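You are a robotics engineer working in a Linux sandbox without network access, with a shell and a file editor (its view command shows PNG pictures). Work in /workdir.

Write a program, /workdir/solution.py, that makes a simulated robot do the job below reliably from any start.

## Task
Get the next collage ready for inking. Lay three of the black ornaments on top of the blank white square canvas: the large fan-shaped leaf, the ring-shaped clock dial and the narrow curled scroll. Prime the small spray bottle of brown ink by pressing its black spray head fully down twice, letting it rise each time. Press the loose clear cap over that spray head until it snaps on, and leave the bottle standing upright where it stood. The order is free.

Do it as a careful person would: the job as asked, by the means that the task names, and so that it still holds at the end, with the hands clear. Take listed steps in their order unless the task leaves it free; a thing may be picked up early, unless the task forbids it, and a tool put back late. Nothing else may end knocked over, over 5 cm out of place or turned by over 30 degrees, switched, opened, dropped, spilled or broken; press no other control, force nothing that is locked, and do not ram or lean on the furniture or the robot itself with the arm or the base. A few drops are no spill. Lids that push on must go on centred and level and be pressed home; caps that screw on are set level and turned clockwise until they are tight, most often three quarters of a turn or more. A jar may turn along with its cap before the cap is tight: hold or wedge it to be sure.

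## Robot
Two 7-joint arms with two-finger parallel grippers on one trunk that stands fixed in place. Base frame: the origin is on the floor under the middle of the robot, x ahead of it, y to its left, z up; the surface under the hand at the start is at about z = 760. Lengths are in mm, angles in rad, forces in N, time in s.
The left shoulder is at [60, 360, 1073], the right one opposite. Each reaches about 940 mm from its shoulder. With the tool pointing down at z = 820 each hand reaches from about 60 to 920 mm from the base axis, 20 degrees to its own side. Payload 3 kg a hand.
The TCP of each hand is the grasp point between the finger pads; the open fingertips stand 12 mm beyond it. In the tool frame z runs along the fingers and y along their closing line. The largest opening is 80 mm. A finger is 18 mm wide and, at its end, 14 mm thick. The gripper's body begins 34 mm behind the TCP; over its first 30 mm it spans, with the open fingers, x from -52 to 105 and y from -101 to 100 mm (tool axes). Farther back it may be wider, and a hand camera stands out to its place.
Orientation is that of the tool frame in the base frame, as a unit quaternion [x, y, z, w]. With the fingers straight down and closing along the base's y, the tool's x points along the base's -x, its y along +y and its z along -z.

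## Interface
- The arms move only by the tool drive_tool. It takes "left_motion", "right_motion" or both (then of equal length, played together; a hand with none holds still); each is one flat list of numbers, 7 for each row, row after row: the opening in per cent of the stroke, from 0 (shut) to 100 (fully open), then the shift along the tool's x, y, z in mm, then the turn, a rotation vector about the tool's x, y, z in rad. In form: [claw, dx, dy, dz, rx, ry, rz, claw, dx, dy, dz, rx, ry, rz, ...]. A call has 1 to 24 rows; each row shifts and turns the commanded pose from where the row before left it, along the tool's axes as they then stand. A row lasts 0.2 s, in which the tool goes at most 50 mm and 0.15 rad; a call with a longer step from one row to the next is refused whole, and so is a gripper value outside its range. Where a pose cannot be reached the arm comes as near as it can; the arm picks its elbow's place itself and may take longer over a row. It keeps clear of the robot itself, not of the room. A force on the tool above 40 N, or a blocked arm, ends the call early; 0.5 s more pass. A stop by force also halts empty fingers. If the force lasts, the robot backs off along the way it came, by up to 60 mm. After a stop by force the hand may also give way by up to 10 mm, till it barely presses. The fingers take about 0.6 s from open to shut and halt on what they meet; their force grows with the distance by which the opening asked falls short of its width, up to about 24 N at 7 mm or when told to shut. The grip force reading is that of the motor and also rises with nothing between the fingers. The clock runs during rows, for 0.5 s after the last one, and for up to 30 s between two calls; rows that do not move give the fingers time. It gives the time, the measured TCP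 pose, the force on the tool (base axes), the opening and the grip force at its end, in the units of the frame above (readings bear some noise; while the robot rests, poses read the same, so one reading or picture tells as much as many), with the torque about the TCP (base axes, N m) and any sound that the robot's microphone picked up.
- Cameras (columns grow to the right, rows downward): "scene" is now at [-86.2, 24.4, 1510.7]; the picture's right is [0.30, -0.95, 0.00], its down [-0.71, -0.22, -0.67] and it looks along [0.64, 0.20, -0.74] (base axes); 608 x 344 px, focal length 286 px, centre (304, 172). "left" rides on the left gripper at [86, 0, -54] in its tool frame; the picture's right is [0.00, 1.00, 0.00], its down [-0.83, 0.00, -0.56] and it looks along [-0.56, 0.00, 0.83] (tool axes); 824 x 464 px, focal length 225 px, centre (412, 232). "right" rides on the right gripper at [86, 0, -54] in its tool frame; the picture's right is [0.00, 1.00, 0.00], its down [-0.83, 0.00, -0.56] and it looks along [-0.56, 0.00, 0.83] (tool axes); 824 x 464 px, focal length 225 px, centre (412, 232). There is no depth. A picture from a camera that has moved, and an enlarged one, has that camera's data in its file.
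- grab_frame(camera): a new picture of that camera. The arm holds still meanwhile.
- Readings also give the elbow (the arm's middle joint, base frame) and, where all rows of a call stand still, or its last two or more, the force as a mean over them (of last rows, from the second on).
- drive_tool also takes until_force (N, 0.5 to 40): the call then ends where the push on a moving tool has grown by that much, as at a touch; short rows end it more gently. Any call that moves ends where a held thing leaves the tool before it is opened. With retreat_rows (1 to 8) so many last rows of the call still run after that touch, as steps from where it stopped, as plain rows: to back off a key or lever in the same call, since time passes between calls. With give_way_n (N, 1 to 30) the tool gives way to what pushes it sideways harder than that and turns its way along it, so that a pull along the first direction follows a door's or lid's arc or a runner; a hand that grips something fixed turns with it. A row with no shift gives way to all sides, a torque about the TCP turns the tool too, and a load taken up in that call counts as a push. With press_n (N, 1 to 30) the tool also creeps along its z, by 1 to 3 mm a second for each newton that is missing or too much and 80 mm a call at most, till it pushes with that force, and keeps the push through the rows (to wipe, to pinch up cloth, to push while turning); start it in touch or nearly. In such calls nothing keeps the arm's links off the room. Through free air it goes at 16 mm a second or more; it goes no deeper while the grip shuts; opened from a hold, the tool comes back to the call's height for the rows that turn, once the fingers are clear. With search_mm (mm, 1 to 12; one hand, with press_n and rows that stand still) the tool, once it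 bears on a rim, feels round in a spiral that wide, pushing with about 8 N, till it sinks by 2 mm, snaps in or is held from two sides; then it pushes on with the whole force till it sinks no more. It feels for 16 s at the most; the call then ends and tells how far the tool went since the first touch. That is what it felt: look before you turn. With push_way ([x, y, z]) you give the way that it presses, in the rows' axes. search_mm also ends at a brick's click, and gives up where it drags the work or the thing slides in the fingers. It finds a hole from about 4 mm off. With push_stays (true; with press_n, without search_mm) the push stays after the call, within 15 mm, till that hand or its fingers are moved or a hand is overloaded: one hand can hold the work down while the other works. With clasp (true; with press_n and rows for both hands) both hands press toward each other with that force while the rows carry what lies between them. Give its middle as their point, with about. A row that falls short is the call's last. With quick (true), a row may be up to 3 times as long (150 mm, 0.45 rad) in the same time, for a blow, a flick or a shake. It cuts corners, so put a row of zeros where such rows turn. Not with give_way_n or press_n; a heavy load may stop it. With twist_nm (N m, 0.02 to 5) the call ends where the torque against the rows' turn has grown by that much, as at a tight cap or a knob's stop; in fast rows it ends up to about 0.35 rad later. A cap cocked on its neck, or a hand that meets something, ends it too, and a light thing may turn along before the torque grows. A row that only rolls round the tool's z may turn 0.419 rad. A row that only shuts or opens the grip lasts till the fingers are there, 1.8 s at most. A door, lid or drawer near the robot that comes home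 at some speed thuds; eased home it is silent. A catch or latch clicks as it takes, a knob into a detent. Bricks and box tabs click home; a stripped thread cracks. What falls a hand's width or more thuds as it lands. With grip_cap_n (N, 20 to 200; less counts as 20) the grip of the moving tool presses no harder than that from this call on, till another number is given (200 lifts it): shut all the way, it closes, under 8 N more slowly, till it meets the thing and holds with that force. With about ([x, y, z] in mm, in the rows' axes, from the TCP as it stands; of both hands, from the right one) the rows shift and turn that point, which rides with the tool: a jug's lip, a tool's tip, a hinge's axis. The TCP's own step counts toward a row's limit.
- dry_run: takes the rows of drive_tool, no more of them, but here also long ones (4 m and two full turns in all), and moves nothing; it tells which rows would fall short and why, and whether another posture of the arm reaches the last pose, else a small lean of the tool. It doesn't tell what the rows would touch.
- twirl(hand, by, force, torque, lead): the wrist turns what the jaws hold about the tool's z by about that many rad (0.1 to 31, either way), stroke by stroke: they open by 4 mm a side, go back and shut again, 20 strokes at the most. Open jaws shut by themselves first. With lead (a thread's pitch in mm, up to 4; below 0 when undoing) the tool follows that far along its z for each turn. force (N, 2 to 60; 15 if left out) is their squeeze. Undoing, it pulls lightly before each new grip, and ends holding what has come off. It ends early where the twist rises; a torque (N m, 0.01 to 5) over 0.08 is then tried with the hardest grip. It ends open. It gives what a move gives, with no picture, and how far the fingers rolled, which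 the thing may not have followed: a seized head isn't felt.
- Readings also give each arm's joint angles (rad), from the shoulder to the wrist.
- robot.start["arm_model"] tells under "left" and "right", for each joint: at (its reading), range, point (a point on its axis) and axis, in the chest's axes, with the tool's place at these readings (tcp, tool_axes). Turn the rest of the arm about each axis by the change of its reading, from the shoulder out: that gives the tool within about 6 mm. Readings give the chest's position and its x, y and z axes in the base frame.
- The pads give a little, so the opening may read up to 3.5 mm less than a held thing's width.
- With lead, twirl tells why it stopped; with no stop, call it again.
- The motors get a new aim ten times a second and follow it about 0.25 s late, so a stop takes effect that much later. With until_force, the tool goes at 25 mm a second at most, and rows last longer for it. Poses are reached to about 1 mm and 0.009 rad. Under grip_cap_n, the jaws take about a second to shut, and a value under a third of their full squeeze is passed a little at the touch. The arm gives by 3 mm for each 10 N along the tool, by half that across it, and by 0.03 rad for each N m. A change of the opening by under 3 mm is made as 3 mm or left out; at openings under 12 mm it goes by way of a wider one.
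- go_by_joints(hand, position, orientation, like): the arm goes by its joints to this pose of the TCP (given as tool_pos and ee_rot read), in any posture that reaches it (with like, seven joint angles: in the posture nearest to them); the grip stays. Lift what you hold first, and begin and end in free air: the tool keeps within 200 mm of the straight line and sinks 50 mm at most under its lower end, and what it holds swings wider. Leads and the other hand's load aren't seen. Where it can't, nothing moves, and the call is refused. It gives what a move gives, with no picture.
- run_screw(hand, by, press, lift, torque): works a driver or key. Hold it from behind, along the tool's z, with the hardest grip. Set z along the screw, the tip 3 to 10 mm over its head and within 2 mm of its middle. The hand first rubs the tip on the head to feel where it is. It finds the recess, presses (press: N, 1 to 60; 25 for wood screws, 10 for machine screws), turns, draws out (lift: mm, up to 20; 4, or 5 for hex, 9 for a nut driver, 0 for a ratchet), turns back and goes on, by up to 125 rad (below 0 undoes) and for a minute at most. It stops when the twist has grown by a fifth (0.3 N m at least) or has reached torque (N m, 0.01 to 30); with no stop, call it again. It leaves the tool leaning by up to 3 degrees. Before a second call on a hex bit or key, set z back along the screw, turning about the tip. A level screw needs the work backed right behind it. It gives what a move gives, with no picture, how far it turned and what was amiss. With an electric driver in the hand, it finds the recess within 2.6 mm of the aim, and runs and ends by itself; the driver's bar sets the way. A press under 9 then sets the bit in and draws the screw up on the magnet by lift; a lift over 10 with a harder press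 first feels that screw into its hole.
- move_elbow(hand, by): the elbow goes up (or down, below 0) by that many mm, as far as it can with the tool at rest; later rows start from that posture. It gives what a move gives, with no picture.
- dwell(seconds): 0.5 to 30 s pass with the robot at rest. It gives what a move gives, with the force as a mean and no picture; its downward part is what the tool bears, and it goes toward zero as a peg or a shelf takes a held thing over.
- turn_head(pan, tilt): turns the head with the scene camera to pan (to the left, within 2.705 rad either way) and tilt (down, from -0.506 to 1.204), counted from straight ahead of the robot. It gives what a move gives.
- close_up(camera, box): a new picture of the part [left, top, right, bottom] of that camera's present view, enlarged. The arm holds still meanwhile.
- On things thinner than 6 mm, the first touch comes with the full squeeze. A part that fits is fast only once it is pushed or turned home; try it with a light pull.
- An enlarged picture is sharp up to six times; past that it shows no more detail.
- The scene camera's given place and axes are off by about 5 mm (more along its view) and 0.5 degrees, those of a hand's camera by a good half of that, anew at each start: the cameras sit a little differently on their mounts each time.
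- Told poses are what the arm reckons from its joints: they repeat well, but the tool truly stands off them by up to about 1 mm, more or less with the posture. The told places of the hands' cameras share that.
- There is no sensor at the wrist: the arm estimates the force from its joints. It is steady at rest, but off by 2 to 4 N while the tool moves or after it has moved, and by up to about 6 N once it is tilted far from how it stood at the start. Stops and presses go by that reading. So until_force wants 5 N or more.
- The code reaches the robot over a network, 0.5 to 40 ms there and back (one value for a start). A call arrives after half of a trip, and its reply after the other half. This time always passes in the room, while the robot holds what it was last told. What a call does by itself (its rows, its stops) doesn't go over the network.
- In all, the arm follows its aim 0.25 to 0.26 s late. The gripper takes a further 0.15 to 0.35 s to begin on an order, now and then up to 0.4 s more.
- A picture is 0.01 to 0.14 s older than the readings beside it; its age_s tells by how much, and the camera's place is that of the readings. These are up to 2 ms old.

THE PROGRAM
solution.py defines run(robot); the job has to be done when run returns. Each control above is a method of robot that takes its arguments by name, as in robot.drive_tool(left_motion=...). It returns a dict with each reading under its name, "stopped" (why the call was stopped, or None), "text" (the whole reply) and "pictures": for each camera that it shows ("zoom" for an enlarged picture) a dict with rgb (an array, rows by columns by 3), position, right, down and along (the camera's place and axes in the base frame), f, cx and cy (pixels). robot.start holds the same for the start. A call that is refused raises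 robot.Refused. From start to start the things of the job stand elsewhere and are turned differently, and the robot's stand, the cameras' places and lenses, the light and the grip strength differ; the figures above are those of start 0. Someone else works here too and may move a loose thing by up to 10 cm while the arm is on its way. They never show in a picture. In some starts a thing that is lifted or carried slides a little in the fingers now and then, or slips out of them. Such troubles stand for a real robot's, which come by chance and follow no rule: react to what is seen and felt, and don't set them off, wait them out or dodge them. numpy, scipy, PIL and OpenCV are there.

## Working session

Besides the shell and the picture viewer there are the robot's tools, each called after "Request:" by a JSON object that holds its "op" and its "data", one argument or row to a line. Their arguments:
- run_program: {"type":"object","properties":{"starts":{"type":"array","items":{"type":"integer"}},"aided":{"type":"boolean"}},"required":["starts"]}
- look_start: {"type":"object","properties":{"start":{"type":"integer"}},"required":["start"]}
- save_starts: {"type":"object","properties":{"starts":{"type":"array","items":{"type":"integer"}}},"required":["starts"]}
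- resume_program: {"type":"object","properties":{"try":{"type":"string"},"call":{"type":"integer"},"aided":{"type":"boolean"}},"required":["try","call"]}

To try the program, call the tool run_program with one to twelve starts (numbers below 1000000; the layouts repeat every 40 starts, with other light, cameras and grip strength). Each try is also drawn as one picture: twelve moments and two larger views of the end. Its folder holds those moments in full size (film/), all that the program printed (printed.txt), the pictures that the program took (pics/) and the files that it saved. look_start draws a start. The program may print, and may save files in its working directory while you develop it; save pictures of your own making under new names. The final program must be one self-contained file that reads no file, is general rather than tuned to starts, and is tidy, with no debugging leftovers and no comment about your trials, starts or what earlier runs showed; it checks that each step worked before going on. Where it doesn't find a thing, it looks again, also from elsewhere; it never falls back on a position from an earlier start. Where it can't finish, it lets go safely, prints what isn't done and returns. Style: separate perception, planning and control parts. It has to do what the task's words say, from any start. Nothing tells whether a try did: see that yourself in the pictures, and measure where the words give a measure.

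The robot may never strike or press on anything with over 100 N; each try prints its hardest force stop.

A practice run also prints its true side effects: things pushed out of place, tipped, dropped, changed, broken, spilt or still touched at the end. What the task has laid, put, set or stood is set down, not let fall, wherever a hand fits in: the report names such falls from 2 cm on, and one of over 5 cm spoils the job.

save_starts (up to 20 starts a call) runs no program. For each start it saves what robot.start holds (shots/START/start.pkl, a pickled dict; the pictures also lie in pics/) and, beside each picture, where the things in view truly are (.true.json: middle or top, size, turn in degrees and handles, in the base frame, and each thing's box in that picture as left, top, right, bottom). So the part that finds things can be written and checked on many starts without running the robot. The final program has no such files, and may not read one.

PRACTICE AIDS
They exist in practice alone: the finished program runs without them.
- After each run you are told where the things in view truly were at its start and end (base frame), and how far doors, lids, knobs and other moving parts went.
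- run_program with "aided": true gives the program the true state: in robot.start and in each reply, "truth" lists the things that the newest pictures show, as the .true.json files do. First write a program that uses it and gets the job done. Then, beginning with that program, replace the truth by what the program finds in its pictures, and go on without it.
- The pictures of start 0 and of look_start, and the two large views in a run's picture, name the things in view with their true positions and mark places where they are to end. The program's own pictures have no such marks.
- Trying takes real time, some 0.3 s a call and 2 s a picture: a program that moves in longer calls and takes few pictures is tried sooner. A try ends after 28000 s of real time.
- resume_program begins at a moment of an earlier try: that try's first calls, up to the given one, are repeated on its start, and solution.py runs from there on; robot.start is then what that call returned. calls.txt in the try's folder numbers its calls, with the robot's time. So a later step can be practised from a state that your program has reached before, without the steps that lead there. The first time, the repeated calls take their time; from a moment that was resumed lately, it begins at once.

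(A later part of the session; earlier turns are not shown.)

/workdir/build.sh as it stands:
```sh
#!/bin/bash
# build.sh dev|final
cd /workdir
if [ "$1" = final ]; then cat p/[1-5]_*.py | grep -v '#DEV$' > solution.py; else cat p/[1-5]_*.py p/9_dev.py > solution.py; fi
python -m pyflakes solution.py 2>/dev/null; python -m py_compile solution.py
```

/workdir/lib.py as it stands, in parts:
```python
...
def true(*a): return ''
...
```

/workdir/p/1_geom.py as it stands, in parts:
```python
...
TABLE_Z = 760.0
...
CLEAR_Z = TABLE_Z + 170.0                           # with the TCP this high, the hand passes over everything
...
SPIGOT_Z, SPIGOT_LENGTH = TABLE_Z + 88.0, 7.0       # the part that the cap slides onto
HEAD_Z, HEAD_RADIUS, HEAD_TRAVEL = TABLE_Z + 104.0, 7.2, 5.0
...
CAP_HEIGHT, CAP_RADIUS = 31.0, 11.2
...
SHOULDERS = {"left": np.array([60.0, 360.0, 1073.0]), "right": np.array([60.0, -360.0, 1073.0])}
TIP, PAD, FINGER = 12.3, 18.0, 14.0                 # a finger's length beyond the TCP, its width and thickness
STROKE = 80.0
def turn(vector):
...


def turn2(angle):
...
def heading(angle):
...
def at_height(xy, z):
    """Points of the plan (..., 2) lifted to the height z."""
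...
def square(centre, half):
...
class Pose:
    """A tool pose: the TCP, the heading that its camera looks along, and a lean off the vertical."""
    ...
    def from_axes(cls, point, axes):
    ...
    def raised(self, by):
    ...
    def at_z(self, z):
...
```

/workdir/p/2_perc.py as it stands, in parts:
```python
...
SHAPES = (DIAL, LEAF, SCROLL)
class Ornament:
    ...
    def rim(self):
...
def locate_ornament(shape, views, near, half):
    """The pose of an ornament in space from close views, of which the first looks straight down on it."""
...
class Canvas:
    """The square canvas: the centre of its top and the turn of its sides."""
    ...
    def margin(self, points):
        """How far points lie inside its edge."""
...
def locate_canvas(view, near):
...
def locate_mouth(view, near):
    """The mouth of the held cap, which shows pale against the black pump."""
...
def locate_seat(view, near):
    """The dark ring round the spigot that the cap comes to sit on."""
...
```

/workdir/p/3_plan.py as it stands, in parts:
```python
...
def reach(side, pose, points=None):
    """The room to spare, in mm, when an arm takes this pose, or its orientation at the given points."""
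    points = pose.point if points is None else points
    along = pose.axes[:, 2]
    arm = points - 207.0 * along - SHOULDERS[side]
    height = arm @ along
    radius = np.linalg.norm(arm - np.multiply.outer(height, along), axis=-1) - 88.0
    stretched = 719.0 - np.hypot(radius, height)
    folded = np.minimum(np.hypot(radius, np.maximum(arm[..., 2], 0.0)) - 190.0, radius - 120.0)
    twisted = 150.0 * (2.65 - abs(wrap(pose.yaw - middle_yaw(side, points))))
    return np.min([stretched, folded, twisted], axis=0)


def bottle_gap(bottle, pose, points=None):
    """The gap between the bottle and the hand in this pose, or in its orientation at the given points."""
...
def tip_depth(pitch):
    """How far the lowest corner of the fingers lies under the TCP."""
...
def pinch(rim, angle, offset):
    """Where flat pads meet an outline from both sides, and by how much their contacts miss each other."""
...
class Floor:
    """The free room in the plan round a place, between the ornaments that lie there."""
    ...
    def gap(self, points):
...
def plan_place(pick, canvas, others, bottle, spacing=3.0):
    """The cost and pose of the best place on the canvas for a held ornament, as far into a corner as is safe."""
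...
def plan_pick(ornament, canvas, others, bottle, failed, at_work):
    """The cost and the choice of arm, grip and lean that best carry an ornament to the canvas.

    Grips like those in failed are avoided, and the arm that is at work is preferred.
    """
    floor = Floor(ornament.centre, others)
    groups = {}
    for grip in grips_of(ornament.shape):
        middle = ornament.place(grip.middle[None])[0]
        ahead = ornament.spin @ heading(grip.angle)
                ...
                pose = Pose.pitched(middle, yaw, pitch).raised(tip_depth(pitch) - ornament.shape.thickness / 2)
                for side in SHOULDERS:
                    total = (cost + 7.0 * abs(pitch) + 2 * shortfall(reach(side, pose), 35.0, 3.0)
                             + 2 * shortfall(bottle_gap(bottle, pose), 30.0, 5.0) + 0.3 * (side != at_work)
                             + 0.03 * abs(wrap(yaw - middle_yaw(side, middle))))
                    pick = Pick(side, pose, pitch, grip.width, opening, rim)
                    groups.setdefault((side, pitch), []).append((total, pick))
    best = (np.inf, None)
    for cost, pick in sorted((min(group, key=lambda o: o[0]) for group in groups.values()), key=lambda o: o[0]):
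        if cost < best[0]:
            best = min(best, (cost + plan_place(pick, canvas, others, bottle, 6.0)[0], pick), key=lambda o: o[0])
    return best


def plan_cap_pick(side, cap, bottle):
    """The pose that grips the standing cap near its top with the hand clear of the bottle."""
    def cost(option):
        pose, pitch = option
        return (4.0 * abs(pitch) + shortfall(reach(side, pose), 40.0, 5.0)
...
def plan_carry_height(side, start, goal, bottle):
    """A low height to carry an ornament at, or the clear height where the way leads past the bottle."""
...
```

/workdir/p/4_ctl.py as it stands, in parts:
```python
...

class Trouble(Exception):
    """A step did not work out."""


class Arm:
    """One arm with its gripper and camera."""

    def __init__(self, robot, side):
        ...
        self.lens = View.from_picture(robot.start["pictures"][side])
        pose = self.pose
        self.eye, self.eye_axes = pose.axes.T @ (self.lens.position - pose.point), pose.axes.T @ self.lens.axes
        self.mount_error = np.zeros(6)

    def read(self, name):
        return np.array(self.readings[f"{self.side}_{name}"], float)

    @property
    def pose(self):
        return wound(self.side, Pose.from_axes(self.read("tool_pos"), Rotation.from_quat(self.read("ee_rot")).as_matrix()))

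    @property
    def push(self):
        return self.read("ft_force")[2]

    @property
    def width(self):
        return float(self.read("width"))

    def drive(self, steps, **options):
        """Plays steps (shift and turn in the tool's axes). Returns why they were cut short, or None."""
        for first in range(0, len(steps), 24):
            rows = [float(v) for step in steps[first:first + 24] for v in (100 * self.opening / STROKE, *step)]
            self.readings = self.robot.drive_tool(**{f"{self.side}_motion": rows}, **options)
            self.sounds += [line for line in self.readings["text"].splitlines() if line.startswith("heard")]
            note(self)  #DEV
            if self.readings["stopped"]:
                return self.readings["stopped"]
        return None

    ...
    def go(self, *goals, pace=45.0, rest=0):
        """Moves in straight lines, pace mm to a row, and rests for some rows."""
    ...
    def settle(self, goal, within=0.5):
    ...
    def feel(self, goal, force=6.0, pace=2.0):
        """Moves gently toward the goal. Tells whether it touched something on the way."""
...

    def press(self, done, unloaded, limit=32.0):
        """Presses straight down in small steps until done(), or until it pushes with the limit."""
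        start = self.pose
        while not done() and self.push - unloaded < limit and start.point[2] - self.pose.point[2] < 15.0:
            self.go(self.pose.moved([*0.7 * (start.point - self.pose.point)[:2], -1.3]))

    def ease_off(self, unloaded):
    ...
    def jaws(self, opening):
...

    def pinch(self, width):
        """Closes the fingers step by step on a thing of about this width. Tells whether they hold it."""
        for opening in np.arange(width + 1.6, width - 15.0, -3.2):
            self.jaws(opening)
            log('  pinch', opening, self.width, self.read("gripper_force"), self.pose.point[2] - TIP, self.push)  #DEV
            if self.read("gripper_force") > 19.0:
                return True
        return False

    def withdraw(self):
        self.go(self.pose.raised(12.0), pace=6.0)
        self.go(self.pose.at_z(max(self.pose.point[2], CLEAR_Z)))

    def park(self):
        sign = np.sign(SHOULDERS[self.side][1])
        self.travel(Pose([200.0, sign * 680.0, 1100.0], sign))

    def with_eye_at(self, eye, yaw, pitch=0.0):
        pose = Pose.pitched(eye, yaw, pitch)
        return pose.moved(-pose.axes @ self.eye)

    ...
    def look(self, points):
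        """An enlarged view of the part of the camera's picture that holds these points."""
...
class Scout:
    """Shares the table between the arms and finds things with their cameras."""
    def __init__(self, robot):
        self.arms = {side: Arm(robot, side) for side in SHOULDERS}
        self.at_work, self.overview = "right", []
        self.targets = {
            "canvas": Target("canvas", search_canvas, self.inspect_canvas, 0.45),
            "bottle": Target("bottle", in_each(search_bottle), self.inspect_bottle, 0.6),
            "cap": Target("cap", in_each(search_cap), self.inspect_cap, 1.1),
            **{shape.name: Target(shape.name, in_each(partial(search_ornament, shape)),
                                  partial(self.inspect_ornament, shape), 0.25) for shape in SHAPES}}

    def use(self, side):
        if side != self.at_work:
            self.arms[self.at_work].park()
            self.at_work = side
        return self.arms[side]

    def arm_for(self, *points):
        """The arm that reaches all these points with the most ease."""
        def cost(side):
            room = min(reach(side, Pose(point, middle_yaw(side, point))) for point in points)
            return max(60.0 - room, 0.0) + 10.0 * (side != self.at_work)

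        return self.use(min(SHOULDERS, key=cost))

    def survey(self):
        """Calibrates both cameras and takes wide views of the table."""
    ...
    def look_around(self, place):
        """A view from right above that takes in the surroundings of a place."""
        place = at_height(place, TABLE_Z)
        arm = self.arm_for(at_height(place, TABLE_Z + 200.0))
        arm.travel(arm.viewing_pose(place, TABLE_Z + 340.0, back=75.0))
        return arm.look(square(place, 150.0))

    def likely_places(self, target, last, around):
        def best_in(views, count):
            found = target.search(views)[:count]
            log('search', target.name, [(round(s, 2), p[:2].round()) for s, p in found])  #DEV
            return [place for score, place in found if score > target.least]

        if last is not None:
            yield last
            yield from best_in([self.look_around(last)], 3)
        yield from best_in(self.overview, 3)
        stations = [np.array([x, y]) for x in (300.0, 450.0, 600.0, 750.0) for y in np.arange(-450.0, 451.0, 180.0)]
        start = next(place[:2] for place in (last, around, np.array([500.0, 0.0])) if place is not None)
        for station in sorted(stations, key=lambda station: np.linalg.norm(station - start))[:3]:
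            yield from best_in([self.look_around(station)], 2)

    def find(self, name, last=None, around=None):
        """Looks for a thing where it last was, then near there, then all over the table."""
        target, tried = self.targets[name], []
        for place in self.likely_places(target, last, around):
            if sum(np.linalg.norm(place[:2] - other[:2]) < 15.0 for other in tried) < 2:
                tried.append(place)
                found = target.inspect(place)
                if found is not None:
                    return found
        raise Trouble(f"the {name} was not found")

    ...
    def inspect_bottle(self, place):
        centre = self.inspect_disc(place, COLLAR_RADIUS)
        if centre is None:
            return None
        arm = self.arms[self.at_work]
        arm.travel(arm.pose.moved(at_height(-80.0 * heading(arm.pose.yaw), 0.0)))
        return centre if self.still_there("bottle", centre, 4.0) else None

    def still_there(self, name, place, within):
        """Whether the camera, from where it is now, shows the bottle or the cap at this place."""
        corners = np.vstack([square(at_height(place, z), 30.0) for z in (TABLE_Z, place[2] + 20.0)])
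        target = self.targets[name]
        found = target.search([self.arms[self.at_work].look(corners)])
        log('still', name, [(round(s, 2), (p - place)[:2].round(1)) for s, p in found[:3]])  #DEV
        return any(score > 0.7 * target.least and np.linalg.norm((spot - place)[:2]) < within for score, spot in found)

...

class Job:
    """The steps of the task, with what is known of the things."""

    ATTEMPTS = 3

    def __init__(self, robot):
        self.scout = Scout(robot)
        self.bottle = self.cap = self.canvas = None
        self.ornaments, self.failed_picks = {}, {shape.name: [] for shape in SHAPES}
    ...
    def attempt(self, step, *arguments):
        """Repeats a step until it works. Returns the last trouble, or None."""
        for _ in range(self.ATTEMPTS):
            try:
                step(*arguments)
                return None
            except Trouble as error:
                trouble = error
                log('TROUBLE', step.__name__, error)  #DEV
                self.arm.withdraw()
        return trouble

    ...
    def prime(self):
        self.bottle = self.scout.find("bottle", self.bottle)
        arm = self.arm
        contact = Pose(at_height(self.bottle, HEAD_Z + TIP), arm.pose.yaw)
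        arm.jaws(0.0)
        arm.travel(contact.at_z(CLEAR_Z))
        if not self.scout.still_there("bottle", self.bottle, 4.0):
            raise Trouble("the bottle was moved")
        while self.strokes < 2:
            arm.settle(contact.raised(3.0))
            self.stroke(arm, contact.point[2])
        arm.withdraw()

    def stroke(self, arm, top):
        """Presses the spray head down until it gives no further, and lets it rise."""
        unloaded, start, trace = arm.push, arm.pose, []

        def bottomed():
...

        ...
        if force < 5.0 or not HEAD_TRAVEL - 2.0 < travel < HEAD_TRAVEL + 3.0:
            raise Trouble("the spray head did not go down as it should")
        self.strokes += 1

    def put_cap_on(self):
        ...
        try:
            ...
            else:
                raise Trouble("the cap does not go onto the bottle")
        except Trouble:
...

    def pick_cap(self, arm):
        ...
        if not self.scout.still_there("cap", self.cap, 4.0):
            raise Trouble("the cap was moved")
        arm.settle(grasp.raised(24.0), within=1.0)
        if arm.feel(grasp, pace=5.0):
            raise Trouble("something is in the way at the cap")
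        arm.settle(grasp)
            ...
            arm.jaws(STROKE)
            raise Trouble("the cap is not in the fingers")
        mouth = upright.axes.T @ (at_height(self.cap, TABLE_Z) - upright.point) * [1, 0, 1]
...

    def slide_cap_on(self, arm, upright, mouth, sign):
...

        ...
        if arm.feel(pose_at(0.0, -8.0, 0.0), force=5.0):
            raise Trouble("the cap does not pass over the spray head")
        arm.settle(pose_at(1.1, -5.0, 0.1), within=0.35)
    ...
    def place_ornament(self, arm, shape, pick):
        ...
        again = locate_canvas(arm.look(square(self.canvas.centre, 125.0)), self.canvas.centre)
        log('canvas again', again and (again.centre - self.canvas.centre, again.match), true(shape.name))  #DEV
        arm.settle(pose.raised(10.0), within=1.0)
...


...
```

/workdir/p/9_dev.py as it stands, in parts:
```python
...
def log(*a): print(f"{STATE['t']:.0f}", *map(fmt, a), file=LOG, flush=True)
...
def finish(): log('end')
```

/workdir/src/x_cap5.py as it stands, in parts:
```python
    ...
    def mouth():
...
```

```bash
cd /workdir && cp p/4_ctl.py src/old_4_ctl.py && python - <<'E'
s = open('p/4_ctl.py').read()
s = s[:s.index('class Job:')].rstrip() + '\n'

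s = s.replace('''class Trouble(Exception):
    """A step did not work out."""
''', '''class Trouble(Exception):
    """A step did not work out."""


class Missing(Trouble):
    """A thing is nowhere on the table."""
''')

s = s.replace('''    def drive(self, steps, **options):''', '''    @property
    def squeeze(self):
        return float(self.read("gripper_force"))

    @property
    def holds(self):
        return self.squeeze > 8.0 and self.width > 4.0

    def heard(self, sound):
        return any(sound in line for line in self.sounds)

    def drive(self, steps, **options):''')

a = s.index('    def pinch(self'); b = s.index('    def withdraw(self')
s = s[:a] + '''    def pinch(self, width):
        """Closes the fingers step by step on a thing of about this width. Tells whether they hold it."""
        for opening in np.arange(width + 1.6, width - 15.0, -3.2):
            self.opening = min(opening, STROKE)
            stopped = self.drive([np.zeros(6)] * 2)
            log('  pinch', opening, self.width, self.squeeze, self.pose.point[2] - TIP, self.push)  #DEV
            if stopped and "left the tool" not in stopped:
                return False
            if self.squeeze > 19.0:
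                return True
        return False

    def put_back(self, pose):
        """Sets what the hand still holds down where it was taken, and opens it."""
        if self.holds:
            self.travel(pose.raised(20.0), self.pose.point[2])
            self.feel(pose.raised(-2.0), force=5.0)
        self.jaws(self.width + 12.0)

''' + s[b:]

s = s.replace('''        self.at_work, self.overview = "right", []
''', '''        self.at_work, self.overview = "right", []
''')
s = s.replace('''                                  partial(self.inspect_ornament, shape), 0.25) for shape in SHAPES}}
''', '''                                  partial(self.inspect_ornament, shape), 0.75 * shape.least) for shape in SHAPES}}

    @property
    def arm(self):
        return self.arms[self.at_work]
''')
s = s.replace('''        """The arm that reaches all these points with the most ease."""
''', '''        """The arm that reaches all these points with the most ease, or the one that holds something."""
''')
s = s.replace('''        return self.use(min(SHOULDERS, key=cost))
''', '''        return self.arm if self.arm.holds else self.use(min(SHOULDERS, key=cost))
''')
s = s.replace("self.arms[self.at_work].park()", "self.arm.park()").replace("self.arms[self.at_work].look(corners)", "self.arm.look(corners)").replace("        arm = self.arms[self.at_work]\n", "        arm = self.arm\n")
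s = s.replace('raise Trouble(f"the {name} was not found")', 'raise Missing(f"the {name} was not found")')
s = s.replace("key=lambda station: np.linalg.norm(station - start))[:3]:", "key=lambda station: np.linalg.norm(station - start))[:6]:")
open('p/4_ctl.py','w').write(s)

s = open('p/3_plan.py').read()
s = s.replace('''    return np.min([stretched, folded, twisted], axis=0)
''', '''    crossed = np.linalg.norm((points - SHOULDERS[side] * [1, -1, 1])[..., :2], axis=-1) - 360.0
    return np.min([stretched, folded, twisted, crossed], axis=0)
''')
open('p/3_plan.py','w').write(s)
E
cat > p/5_job.py <<'E'


class HeldCap:
    """The cap in a hand, and the moves that bring it onto the bottle.

    It fits too tightly to go on level, so its low edge is hooked over the spigot first.
    """

    TILT, OVERHANG = 0.11, 0.5

    def __init__(self, arm, place):
        self.arm, self.taken = arm, arm.pose
        self.mouth = self.taken.axes.T @ (at_height(place, TABLE_Z) - self.taken.point) * [1, 0, 1]
        self.spigot = None

    def pose_at(self, depth, tilt=0.0):
        """The pose that has the mouth this far under the spigot's top, with its low edge overhanging it."""
        axes = turn(at_height(tilt * heading(self.taken.yaw + np.pi / 2), 0.0)) @ self.taken.axes
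        middle = self.spigot[:2] + self.OVERHANG * tilt / self.TILT * heading(self.taken.yaw)
        return Pose.from_axes(at_height(middle, SPIGOT_Z - depth) - axes @ self.mouth, axes)

    @property
    def middle(self):
        return self.arm.pose.point + self.arm.pose.axes @ self.mouth

    @property
    def depth(self):
        return SPIGOT_Z - self.middle[2]

    def sight(self, level):
        """Measures where the spigot is and, if the cap is level, where its mouth is in the hand."""
        view = self.arm.look(square(at_height(self.spigot, SPIGOT_Z - 5.0), 18.0))
        seat, match = locate_seat(view, self.spigot)
        log('seat', (seat - self.spigot)[:2], match)  #DEV
        if match < 0.45:
            raise Trouble("the bottle does not show under the cap")
        self.spigot = seat
        if level:
            middle, match = locate_mouth(view, self.middle)
            log('mouth', self.mouth, self.arm.pose.axes.T @ (middle - self.arm.pose.point), match)  #DEV
            if match > 0.4:
                self.mouth = self.arm.pose.axes.T @ (middle - self.arm.pose.point)

    def lower_over_head(self):
        """Passes the cap over the spray head, and finds the spigot's top by touch and its middle by sight."""
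        arm = self.arm
        arm.settle(self.pose_at(-28.0), within=1.0)
        if arm.feel(self.pose_at(-10.0), force=5.0):
            raise Trouble("the cap does not pass over the spray head")
        if not arm.feel(self.pose_at(8.0), force=5.0, pace=1.5):
            raise Trouble("the cap does not meet the bottle")
        log('level touch', self.depth, arm.push)  #DEV
        self.mouth[2] -= self.depth
        arm.go(self.pose_at(-3.0), pace=2.0, rest=1)
        self.sight(level=True)

    def hook(self, tilt):
        """Sets the tilted cap on the spigot and presses lightly. Tells whether it has begun to slide on."""
        arm = self.arm
        for _ in range(3):
            arm.settle(self.pose_at(-4.5, tilt), within=0.35)
            unloaded = arm.push
            arm.feel(self.pose_at(2.0, tilt), force=5.0, pace=1.0)
            miss = arm.pose.axes.T @ (arm.pose.point - self.pose_at(self.depth, tilt).point)
            log('hook', tilt, self.depth, miss, arm.push - unloaded)  #DEV
            if self.depth > 0.5 or (abs(miss[0]) < 0.6 and abs(miss[1]) < 0.3):
                break
        arm.press(lambda: self.depth > 1.1, unloaded, limit=16.0, pace=1.0)
        log('hooked', self.depth, arm.push - unloaded)  #DEV
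        if self.depth > 0.7:
            for share in (0.7, 0.35, 0.0):
                arm.go(self.pose_at(self.depth + 1.0, share * tilt), pace=0.7)
                log('  level', self.depth, arm.push - unloaded)  #DEV
        if self.depth > 2.0:
            arm.press(lambda: arm.heard("snap"), unloaded, limit=30.0)
        entered = self.depth > 2.0
        log('pressed', self.depth, arm.push - unloaded, arm.heard("snap"))  #DEV
        arm.ease_off(unloaded)
        return entered

    def slide_on(self):
        for attempt in range(8):
            if self.hook(self.TILT * (-1) ** attempt):
                return
            self.arm.go(self.pose_at(-3.0), pace=2.0, rest=1)
            self.sight(level=True)
        raise Trouble("the cap does not go onto the bottle")


class BottleJob:
    """Primes the bottle and caps it."""

    def __init__(self, scout):
        self.scout = scout
        self.bottle = self.cap = None
        self.strokes, self.cap_is_on = 0, False

    def find_bottle(self):
        self.bottle = self.scout.find("bottle", self.bottle)

    def reach_over(self, top):
        """Brings the shut fingers just above something on the bottle's axis. Returns the pose that touches it."""
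        self.find_bottle()
        arm = self.scout.arm
        contact = Pose(at_height(self.bottle, top + TIP), arm.pose.yaw)
        arm.jaws(0.0)
        arm.travel(contact.at_z(CLEAR_Z))
        if not self.scout.still_there("bottle", self.bottle, 4.0):
            raise Trouble("the bottle was moved")
        arm.settle(contact.raised(3.0))
        return contact

    def prime(self):
        contact = self.reach_over(HEAD_Z)
        while self.strokes < 2:
            self.stroke(contact)
        self.scout.arm.withdraw()

    def stroke(self, contact):
        """Presses the spray head down until it gives no further, and lets it rise."""
        arm = self.scout.arm
        unloaded, trace = arm.push, []

        def bottomed():
            trace.append((contact.point[2] - arm.pose.point[2], arm.push - unloaded))
            return (len(trace) > 3 and trace[-1][0] > HEAD_TRAVEL - 1.5
                    and trace[-1][0] - trace[-4][0] < 0.4 and trace[-1][1] - trace[-4][1] > 5.0)

        arm.press(bottomed, unloaded, limit=33.0)
        travel, force = trace[-1]
        log('stroke', trace)  #DEV
        arm.ease_off(unloaded)
        arm.go(contact.raised(7.0), pace=4.0, rest=3)
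        if force < 5.0 or not HEAD_TRAVEL - 2.0 < travel < HEAD_TRAVEL + 3.0:
            raise Trouble("the spray head did not go down as it should")
        self.strokes += 1
        arm.settle(contact.raised(3.0))

    def put_cap_on(self):
        if self.strokes < 2:
            raise Missing("the bottle is not primed")
        if not self.cap_is_on:
            self.find_bottle()
            self.cap = self.scout.find("cap", self.cap, around=self.bottle)
            self.fit(self.pick_cap())
        if not self.scout.arm.heard("snap"):
            self.press_cap_home()

    def pick_cap(self):
        arm = self.scout.arm_for(self.cap, self.bottle)
        grasp = plan_cap_pick(arm.side, self.cap, self.bottle)
        arm.jaws(2 * CAP_RADIUS + 26.0)
        arm.travel(grasp.raised(70.0))
        if not self.scout.still_there("cap", self.cap, 4.0):
            raise Trouble("the cap was moved")
        arm.settle(grasp.raised(24.0), within=1.0)
        if arm.feel(grasp, pace=5.0):
            raise Trouble("something is in the way at the cap")
        arm.settle(grasp)
        arm.jaws(0.0)
        if abs(arm.width - 2 * CAP_RADIUS) > 4.5:
            arm.jaws(2 * CAP_RADIUS + 26.0)
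            raise Trouble("the cap is not in the fingers")
        return HeldCap(arm, self.cap)

    def fit(self, cap):
        arm = cap.arm
        try:
            for _ in range(3):
                cap.spigot = self.bottle
                arm.travel(cap.pose_at(-50.0), TABLE_Z + 160.0)
                if self.scout.still_there("bottle", self.bottle, 4.0):
                    break
                self.find_bottle()
            cap.lower_over_head()
            cap.slide_on()
        except Trouble:
            arm.withdraw()
            arm.put_back(cap.taken)
            raise
        self.cap_is_on = True
        arm.jaws(2 * CAP_RADIUS + 24.0)
        arm.withdraw()

    def press_cap_home(self):
        """Presses on the top of a cap that sits on the bottle but has not snapped."""
        arm = self.scout.arm
        contact = self.reach_over(SPIGOT_Z + CAP_HEIGHT)
        unloaded = arm.push
        arm.feel(contact.raised(-10.0))
        arm.press(lambda: arm.heard("snap"), unloaded, limit=35.0)
        arm.ease_off(unloaded)
        arm.withdraw()
        if not arm.heard("snap"):
            raise Trouble("the cap does not snap on")


class CollageJob:
    """Lays the ornaments on the canvas."""

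    def __init__(self, scout, bottle_job):
        self.scout, self.bottle_job = scout, bottle_job
        self.canvas, self.ornaments, self.last_seen = None, {}, {}
        self.failed_picks = {shape: [] for shape in SHAPES}

    def find_canvas(self):
        """Finds the canvas. What lay on it is taken to have moved with it."""
        old = self.canvas
        self.canvas = self.scout.find("canvas", None if old is None else old.centre)
        if old is not None and np.linalg.norm(self.canvas.centre - old.centre) > 5.0:
            for shape in [shape for shape, ornament in self.ornaments.items() if old.margin(ornament.centre) > 0]:
                self.last_seen[shape] += self.canvas.centre - old.centre
                self.find(shape)

    def find(self, shape):
        self.ornaments.pop(shape, None)
        ornament = self.ornaments[shape] = self.scout.find(shape.name, self.last_seen.get(shape))
        self.last_seen[shape] = ornament.centre.copy()
        return ornament

    def others(self, shape):
        return [ornament for other, ornament in self.ornaments.items() if other is not shape]

    def lay(self, shape):
        if self.canvas is None:
            self.find_canvas()
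        if not lies_well(self.find(shape), self.canvas, self.others(shape)):
            self.move(self.ornaments[shape])
            if not lies_well(self.find(shape), self.canvas, self.others(shape)):
                raise Trouble(f"the {shape.name} does not lie flat on the canvas")

    def move(self, ornament):
        shape = ornament.shape
        pick = plan_pick(ornament, self.canvas, self.others(shape), self.bottle_job.bottle,
                         self.failed_picks[shape], self.scout.at_work)
        log('pick', shape.name, pick.side, pick.pose.point, pick.pose.yaw, pick.pitch, pick.width, reach(pick.side, pick.pose))  #DEV
        arm = self.scout.use(pick.side)
        self.grip(arm, ornament, pick)
        taken = arm.pose
        try:
            arm.go(taken.raised(25.0), pace=6.0)
            log('lifted', arm.width, arm.squeeze)  #DEV
            if not arm.holds:
                self.failed_picks[shape].append(pick)
                raise Trouble(f"the {shape.name} is not in the fingers")
            self.set_down(arm, shape, pick)
        except Trouble:
            if not arm.holds:
                self.last_seen[shape] = at_height(arm.pose.point, TABLE_Z + 3.0)
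            arm.put_back(taken)
            raise

    def grip(self, arm, ornament, pick):
        """Sets the fingertips on the surface beside the ornament and closes them on its edge."""
        shape = ornament.shape
        arm.jaws(pick.opening)
        arm.travel(pick.pose.raised(85.0))
        again = locate_ornament(shape, [arm.look(square(ornament.centre, 50.0))], ornament.centre, 50.0)
        log('again', again and (again.centre - ornament.centre, again.match))  #DEV
        if again is None or again.match < 0.7 * shape.least or np.linalg.norm(again.centre - ornament.centre) > 4.0:
            raise Trouble(f"the {shape.name} was moved")
        arm.settle(pick.pose.raised(12.0), within=1.0)
        touched = arm.feel(pick.pose.raised(-6.0))
        tips = arm.pose.point[2] - tip_depth(pick.pitch)
        log('touch', touched, arm.pose.point - pick.pose.point, tips, arm.push)  #DEV
        if not arm.pinch(pick.width):
            self.failed_picks[shape].append(pick)
            arm.jaws(pick.opening)
            raise Trouble(f"the {shape.name} is not in the fingers")

    def set_down(self, arm, shape, pick):
        for _ in range(3):
            pose = plan_place(pick, self.canvas, self.others(shape), self.bottle_job.bottle)[1]
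            height = plan_carry_height(arm.side, arm.pose, pose, self.bottle_job.bottle)
            log('place', pose.point, pose.yaw, reach(arm.side, pose), bottle_gap(self.bottle_job.bottle, pose), height)  #DEV
            arm.travel(pose.raised(35.0), height)
            again = locate_canvas(arm.look(square(self.canvas.centre, 125.0)), self.canvas.centre)
            log('canvas again', again and (again.centre - self.canvas.centre, again.match), true(shape.name))  #DEV
            if again is not None and np.linalg.norm(again.centre - self.canvas.centre) < 7.0:
                break
            self.find_canvas()
        arm.settle(pose.raised(10.0), within=1.0)
        touched = arm.feel(pose.raised(-4.0), force=5.0)
        log('down', touched, arm.pose.point - pose.point, arm.push, arm.width)  #DEV
        arm.go(arm.pose.raised(1.0))
        arm.jaws(arm.width + 8.0)
        self.last_seen[shape] = at_height(pose.point[:2] + turn2(pose.yaw) @ pick.rim.mean(axis=0), Canvas.TOP + 2.0)
        arm.withdraw()


def attempt(scout, step, *arguments):
    """Repeats a step until it works. Returns the last trouble, or None."""
    for _ in range(5):
        try:
            step(*arguments)
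            return None
        except Trouble as error:
            trouble = error
            log('TROUBLE', step.__name__, error)  #DEV
        scout.arm.withdraw()
        if isinstance(trouble, Missing):
            break
    return trouble


def run(robot):
    scout = Scout(robot)
    bottle = BottleJob(scout)
    collage = CollageJob(scout, bottle)
    scout.survey()
    troubles = {"priming the bottle": attempt(scout, bottle.prime),
                "capping the bottle": attempt(scout, bottle.put_cap_on)}
    for shape in SHAPES[1:]:
        attempt(scout, collage.find, shape)
    for shape in SHAPES:
        troubles[f"laying the {shape.name}"] = attempt(scout, collage.lay, shape)
    for step, trouble in troubles.items():
        if trouble:
            print(f"Not done: {step} ({trouble})")
    finish()  #DEV
E
python - <<'E'
s = open('/workdir/p/4_ctl.py').read()
s = s.replace('''    def press(self, done, unloaded, limit=32.0):''', '''    def press(self, done, unloaded, limit, pace=1.3):''').replace("[:2], -1.3]))", "[:2], -pace]))")
open('/workdir/p/4_ctl.py','w').write(s)
s = open('/workdir/p/3_plan.py').read()
s = s.replace('''    """The cost and the choice of arm, grip and lean that best carry an ornament to the canvas.''', '''    """The choice of arm, grip and lean that best carries an ornament to the canvas.''')
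s = s.replace('''key=lambda o: o[0])
    return best
''', '''key=lambda o: o[0])
    return best[1]


def lies_well(ornament, canvas, others):
    """Whether an ornament lies flat and wholly on the canvas, and on none of the others."""
    log('  lies', ornament.centre[2] - Canvas.TOP, np.linalg.norm(ornament.tip), canvas.margin(ornament.rim).min(), Floor(ornament.centre, others).gap(ornament.rim))  #DEV
    return (abs(ornament.centre[2] - Canvas.TOP) < 7.0 and np.linalg.norm(ornament.tip) < 0.09
            and canvas.margin(ornament.rim).min() > 0.0 and Floor(ornament.centre, others).gap(ornament.rim) > -1.5)
''')
open('/workdir/p/3_plan.py','w').write(s)
E
./build.sh dev; cat > lg.sh <<'E'
#!/bin/bash
# lg.sh N [grep -v pattern]: logs of the last run call
cd /workdir; n=$(ls -d runs/* | tail -1 | cut -d_ -f1)
for d in ${n}_start*; do echo == $d; grep -v "${1:-calib\|disc\|glance\|search\|  pinch\|  level\|stroke\|click\|still\|ornament [dls]}" $d/log.txt | cut -c1-${3:-170} | head -${2:-70}; done
E
chmod +x lg.sh
```

```text
(no output)
```

Request:
{"op": "run_program", "data": {
  "starts": [1,12,2,9],
  "aided": true
}}

```text
start 1: the program ran to its end; ended at 373 s after 254 calls; force stops 0; side effects: none; picture: runs/022_start1/film.png
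truly, at the start (base frame, mm): acanthus leaf ornament middle [682.0, 122.0, 764.0], turned -90.0 degrees; blank canvas middle [364.0, 106.0, 768.0], turned -139.0 degrees; clock dial ornament middle [609.0, 204.0, 762.0], turned 49.0 degrees; scroll ornament middle [700.0, 42.0, 763.0], turned -90.0 degrees; brown ink mister spray head middle [420.0, -70.0, 859.0], slid to -0.0 (shut 0.0, open 5.0); brown ink mister pump collar middle [420.0, -70.0, 806.0], turned -90.0 degrees; paper violet middle [616.0, 328.0, 789.0], turned -90.0 degrees; paper violet middle [558.0, 342.0, 789.0], turned -90.0 degrees; paper violet middle [593.0, 371.0, 789.0], turned -90.0 degrees; paper violet middle [639.0, 376.0, 789.0], turned -90.0 degrees; trinket dish middle [593.0, 371.0, 782.0], turned -90.0 degrees; paper violet middle [556.0, 398.0, 789.0], turned -90.0 degrees; pressed sisal pad middle [593.0, 371.0, 774.0], turned -90.0 degrees; paper violet middle [604.0, 416.0, 789.0], turned -90.0 degrees; teal ink mister spray head middle [580.0, -380.0, 859.0], slid to -0.0 (shut 0.0, open 5.0); teal ink mister clear overcap middle [580.0, -380.0, 856.0], turned -90.0 degrees
truly, at the end (base frame, mm): acanthus leaf ornament middle [308.0, 112.0, 779.0], turned 169.0 degrees; blank canvas middle [364.0, 106.0, 768.0], turned -139.0 degrees; clock dial ornament middle [415.0, 103.0, 778.0], turned 56.0 degrees; scroll ornament middle [383.0, 163.0, 779.0], turned -116.0 degrees; brown ink mister pump collar middle [419.0, -70.0, 806.0], turned -90.0 degrees; paper violet middle [558.0, 342.0, 789.0], turned -90.0 degrees; paper violet middle [616.0, 328.0, 789.0], turned -90.0 degrees; paint-stained paper sheet middle [686.0, 82.0, 762.0], its own corners [[535.0, 184.0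, 761.0], [540.0, -26.0, 761.0], [828.0, -14.0, 778.0], [832.0, 190.0, 765.0]], 100% lying open; paper violet middle [593.0, 371.0, 789.0], turned -90.0 degrees; trinket dish middle [593.0, 371.0, 782.0], turned -90.0 degrees; brown ink mister middle [419.0, -70.0, 797.0], turned -90.0 degrees; pressed sisal pad middle [593.0, 371.0, 774.0], turned -90.0 degrees; paper violet middle [556.0, 398.0, 789.0], turned -90.0 degrees; paper violet middle [639.0, 376.0, 789.0], turned -90.0 degrees; stout mushroom cut-out middle [709.0, 269.0, 761.0], turned -90.0 degrees; paper violet middle [604.0, 416.0, 789.0], turned -90.0 degrees
truly, parts that move: brown ink mister spray head slides from 0 (shut) to 5 (open) mm: -0 at the start, -0 to 5 on the way, -0 at the end; teal ink mister spray head slides from 0 (shut) to 5 (open) mm: -0 at the start, -0 to -0 on the way, -0 at the end; water mister spray head slides from 0 (shut) to 5 (open) mm: -0 at the start, -0 to -0 on the way, -0 at the end

start 12: the program ran to its end; ended at 399 s after 274 calls; force stops 0; side effects: water mister was pushed out of place; picture: runs/022_start12/film.png
truly, at the start (base frame, mm): acanthus leaf ornament middle [681.0, 172.0, 764.0], turned -90.0 degrees; blank canvas middle [359.0, 140.0, 768.0], turned 107.0 degrees; clock dial ornament middle [776.0, 208.0, 768.0], turned -37.0 degrees; scroll ornament middle [700.0, 92.0, 763.0], turned -90.0 degrees; brown ink mister spray head middle [420.0, -20.0, 859.0], slid to -0.0 (shut 0.0, open 5.0); brown ink mister pump collar middle [420.0, -20.0, 806.0], turned -90.0 degrees; teal ink mister spray head middle [580.0, -330.0, 859.0], slid to -0.0 (shut 0.0, open 5.0); teal ink mister clear overcap middle [580.0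, -330.0, 856.0], turned -90.0 degrees; filigree diamond ornament middle [650.0, -160.0, 762.0], turned -90.0 degrees; teal ink mister pump collar middle [580.0, -330.0, 806.0], turned -90.0 degrees; keyhole ornament middle [650.0, -100.0, 763.0], turned -90.0 degrees; teal ink mister middle [580.0, -330.0, 797.0], turned -90.0 degrees; brown ink mister middle [420.0, -20.0, 797.0], turned -90.0 degrees; paper violet middle [558.0, 392.0, 789.0], turned -90.0 degrees; paper blossom middle [800.0, -75.0, 783.0], turned -90.0 degrees; paper violet middle [615.0, 378.0, 789.0], turned -90.0 degrees
truly, at the end (base frame, mm): acanthus leaf ornament middle [406.0, 116.0, 779.0], turned -131.0 degrees; blank canvas middle [359.0, 140.0, 768.0], turned 107.0 degrees; clock dial ornament middle [381.0, 185.0, 778.0], turned -34.0 degrees; scroll ornament middle [325.0, 85.0, 779.0], turned -118.0 degrees; brown ink mister spray head middle [419.0, -22.0, 859.0], slid to -0.0 (shut 0.0, open 5.0); brown ink mister pump collar middle [419.0, -22.0, 806.0], turned -90.0 degrees; brown ink mister middle [419.0, -22.0, 797.0], turned -90.0 degrees; water mister middle [676.0, 42.0, 776.0], turned 39.0 degrees; paint-stained paper sheet middle [664.0, 147.0, 761.0], its own corners [[490.0, 199.0, 761.0], [556.0, 0.0, 761.0], [831.0, 97.0, 777.0], [771.0, 293.0, 761.0]], 100% lying open; water mister pump collar middle [682.0, 35.0, 775.0], turned 39.0 degrees; keyhole ornament middle [650.0, -100.0, 763.0], turned -90.0 degrees; water mister clear overcap middle [714.0, -3.0, 775.0], turned 39.0 degrees; silicone craft mat middle [725.0, 40.0, 760.0], turned -90.0 degrees; paper violet middle [558.0, 392.0, 789.0], turned -90.0 degrees; filigree diamond ornament middle [650.0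, -160.0, 762.0], turned -90.0 degrees; paper violet middle [615.0, 378.0, 789.0], turned -90.0 degrees
truly, parts that move: brown ink mister spray head slides from 0 (shut) to 5 (open) mm: -0 at the start, -0 to 5 on the way, -0 at the end; teal ink mister spray head slides from 0 (shut) to 5 (open) mm: -0 at the start, -0 to -0 on the way, -0 at the end; water mister spray head slides from 0 (shut) to 5 (open) mm: -0 at the start, -0 to -0 on the way, -0 at the end

start 2: the program ran to its end; ended at 399 s after 273 calls; force stops 1, the hardest at 40 N; side effects: none; picture: runs/022_start2/film.png
truly, at the start (base frame, mm): acanthus leaf ornament middle [682.0, 122.0, 764.0], turned -90.0 degrees; blank canvas middle [292.0, -9.0, 768.0], turned 163.0 degrees; clock dial ornament middle [606.0, 66.0, 763.0], turned -33.0 degrees; scroll ornament middle [700.0, 42.0, 763.0], turned -90.0 degrees; brown ink mister pump collar middle [420.0, -70.0, 806.0], turned -90.0 degrees; teal ink mister spray head middle [580.0, -380.0, 859.0], slid to -0.0 (shut 0.0, open 5.0); teal ink mister clear overcap middle [580.0, -380.0, 856.0], turned -90.0 degrees; teal ink mister pump collar middle [580.0, -380.0, 806.0], turned -90.0 degrees; paper violet middle [616.0, 328.0, 789.0], turned -90.0 degrees; paper violet middle [558.0, 342.0, 789.0], turned -90.0 degrees; paper violet middle [593.0, 371.0, 789.0], turned -90.0 degrees; teal ink mister middle [580.0, -380.0, 797.0], turned -90.0 degrees; filigree diamond ornament middle [650.0, -210.0, 762.0], turned -90.0 degrees; trinket dish middle [593.0, 371.0, 782.0], turned -90.0 degrees; paper violet middle [639.0, 376.0, 789.0], turned -90.0 degrees; pressed sisal pad middle [593.0, 371.0,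 774.0], turned -90.0 degrees
truly, at the end (base frame, mm): acanthus leaf ornament middle [266.0, 33.0, 779.0], turned 10.0 degrees; blank canvas middle [291.0, -8.0, 768.0], turned 163.0 degrees; clock dial ornament middle [337.0, 14.0, 778.0], turned -28.0 degrees; scroll ornament middle [318.0, -61.0, 779.0], turned -57.0 degrees; brown ink mister spray head middle [418.0, -72.0, 859.0], slid to -0.0 (shut 0.0, open 5.0); brown ink mister pump collar middle [418.0, -72.0, 806.0], turned -90.0 degrees; brown ink mister clear overcap middle [418.0, -72.0, 856.0], turned -90.0 degrees; brown ink mister middle [418.0, -72.0, 797.0], turned -90.0 degrees; keyhole ornament middle [650.0, -150.0, 763.0], turned -90.0 degrees; filigree diamond ornament middle [650.0, -210.0, 762.0], turned -90.0 degrees; paint-stained paper sheet middle [684.0, 79.0, 762.0], its own corners [[531.0, 177.0, 761.0], [540.0, -33.0, 761.0], [828.0, -14.0, 778.0], [827.0, 190.0, 765.0]], 100% lying open; silicone craft mat middle [725.0, -10.0, 760.0], turned -90.0 degrees; teal ink mister pump collar middle [580.0, -380.0, 806.0], turned -90.0 degrees; teal ink mister middle [580.0, -380.0, 797.0], turned -90.0 degrees; water mister middle [788.0, 53.0, 776.0], turned 24.0 degrees; paper blossom middle [800.0, -125.0, 783.0], turned -90.0 degrees
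truly, parts that move: teal ink mister spray head slides from 0 (shut) to 5 (open) mm: -0 at the start, -0 to -0 on the way, -0 at the end; water mister spray head slides from 0 (shut) to 5 (open) mm: -0 at the start, -0 to -0 on the way, -0 at the end; brown ink mister spray head slides from 0 (shut) to 5 (open) mm: -0 at the start, -0 to 5 on the way, -0 at the end

start 9: the program ran to its end; ended at 601 s after 362 calls; force stops 0; side effects: none; picture: runs/022_start9/film.png
truly, at the start (base frame, mm): acanthus leaf ornament middle [782.0, 22.0, 764.0], turned -90.0 degrees; blank canvas middle [415.0, 255.0, 768.0], turned -1.0 degrees; clock dial ornament middle [685.0, 96.0, 762.0], turned -65.0 degrees; scroll ornament middle [800.0, -58.0, 763.0], turned -90.0 degrees; brown ink mister spray head middle [520.0, -170.0, 859.0], slid to -0.0 (shut 0.0, open 5.0); brown ink mister pump collar middle [520.0, -170.0, 806.0], turned -90.0 degrees; brown ink mister middle [520.0, -170.0, 797.0], turned -90.0 degrees; brown ink mister clear overcap middle [490.0, -270.0, 775.0], turned -90.0 degrees; paper violet middle [658.0, 242.0, 789.0], turned -90.0 degrees; paper violet middle [656.0, 298.0, 789.0], turned -90.0 degrees; paper violet middle [693.0, 272.0, 789.0], turned -90.0 degrees; trinket dish middle [693.0, 272.0, 782.0], turned -90.0 degrees; paper violet middle [715.0, 228.0, 789.0], turned -90.0 degrees; pressed sisal pad middle [693.0, 272.0, 774.0], turned -90.0 degrees; paper violet middle [704.0, 316.0, 789.0], turned -90.0 degrees; teal ink mister spray head middle [680.0, -480.0, 859.0], slid to -0.0 (shut 0.0, open 5.0)
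truly, at the end (base frame, mm): acanthus leaf ornament middle [372.0, 219.0, 779.0], turned -145.0 degrees; blank canvas middle [415.0, 255.0, 768.0], turned -1.0 degrees; clock dial ornament middle [450.0, 218.0, 778.0], turned -64.0 degrees; scroll ornament middle [818.0, -66.0, 768.0], turned -103.0 degrees; brown ink mister spray head middle [519.0, -171.0, 859.0], slid to -0.0 (shut 0.0, open 5.0); brown ink mister pump collar middle [519.0, -171.0, 806.0], turned -90.0 degrees; brown ink mister clear overcap middle [519.0, -171.0, 856.0], turned -77.0 degrees; brown ink mister middle [519.0, -171.0, 797.0], turned -90.0 degrees; teal ink mister spray head middle [680.0, -480.0, 859.0], slid to -0.0 (shut 0.0, open 5.0); teal ink mister clear overcap middle [680.0, -480.0, 856.0], turned -90.0 degrees; teal ink mister pump collar middle [680.0, -480.0, 806.0], turned -90.0 degrees; keyhole ornament middle [750.0, -250.0, 763.0], turned -90.0 degrees; filigree diamond ornament middle [750.0, -310.0, 762.0], turned -90.0 degrees; teal ink mister middle [680.0, -480.0, 797.0], turned -90.0 degrees; silicone craft mat middle [825.0, -110.0, 760.0], turned -90.0 degrees; felt wax dauber middle [650.0, -580.0, 793.0], turned -90.0 degrees
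truly, parts that move: brown ink mister spray head slides from 0 (shut) to 5 (open) mm: -0 at the start, -0 to 5 on the way, -0 at the end; teal ink mister spray head slides from 0 (shut) to 5 (open) mm: -0 at the start, -0 to -0 on the way, -0 at the end; water mister spray head slides from 0 (shut) to 5 (open) mm: -0 at the start, -0 to -0 on the way, -0 at the end; heat tool switch slides from 0 (shut) to 8 (open) mm: 0 at the start, 0 to 0 on the way, 0 at the end
Not done: laying the scroll (the scroll was not found)
```

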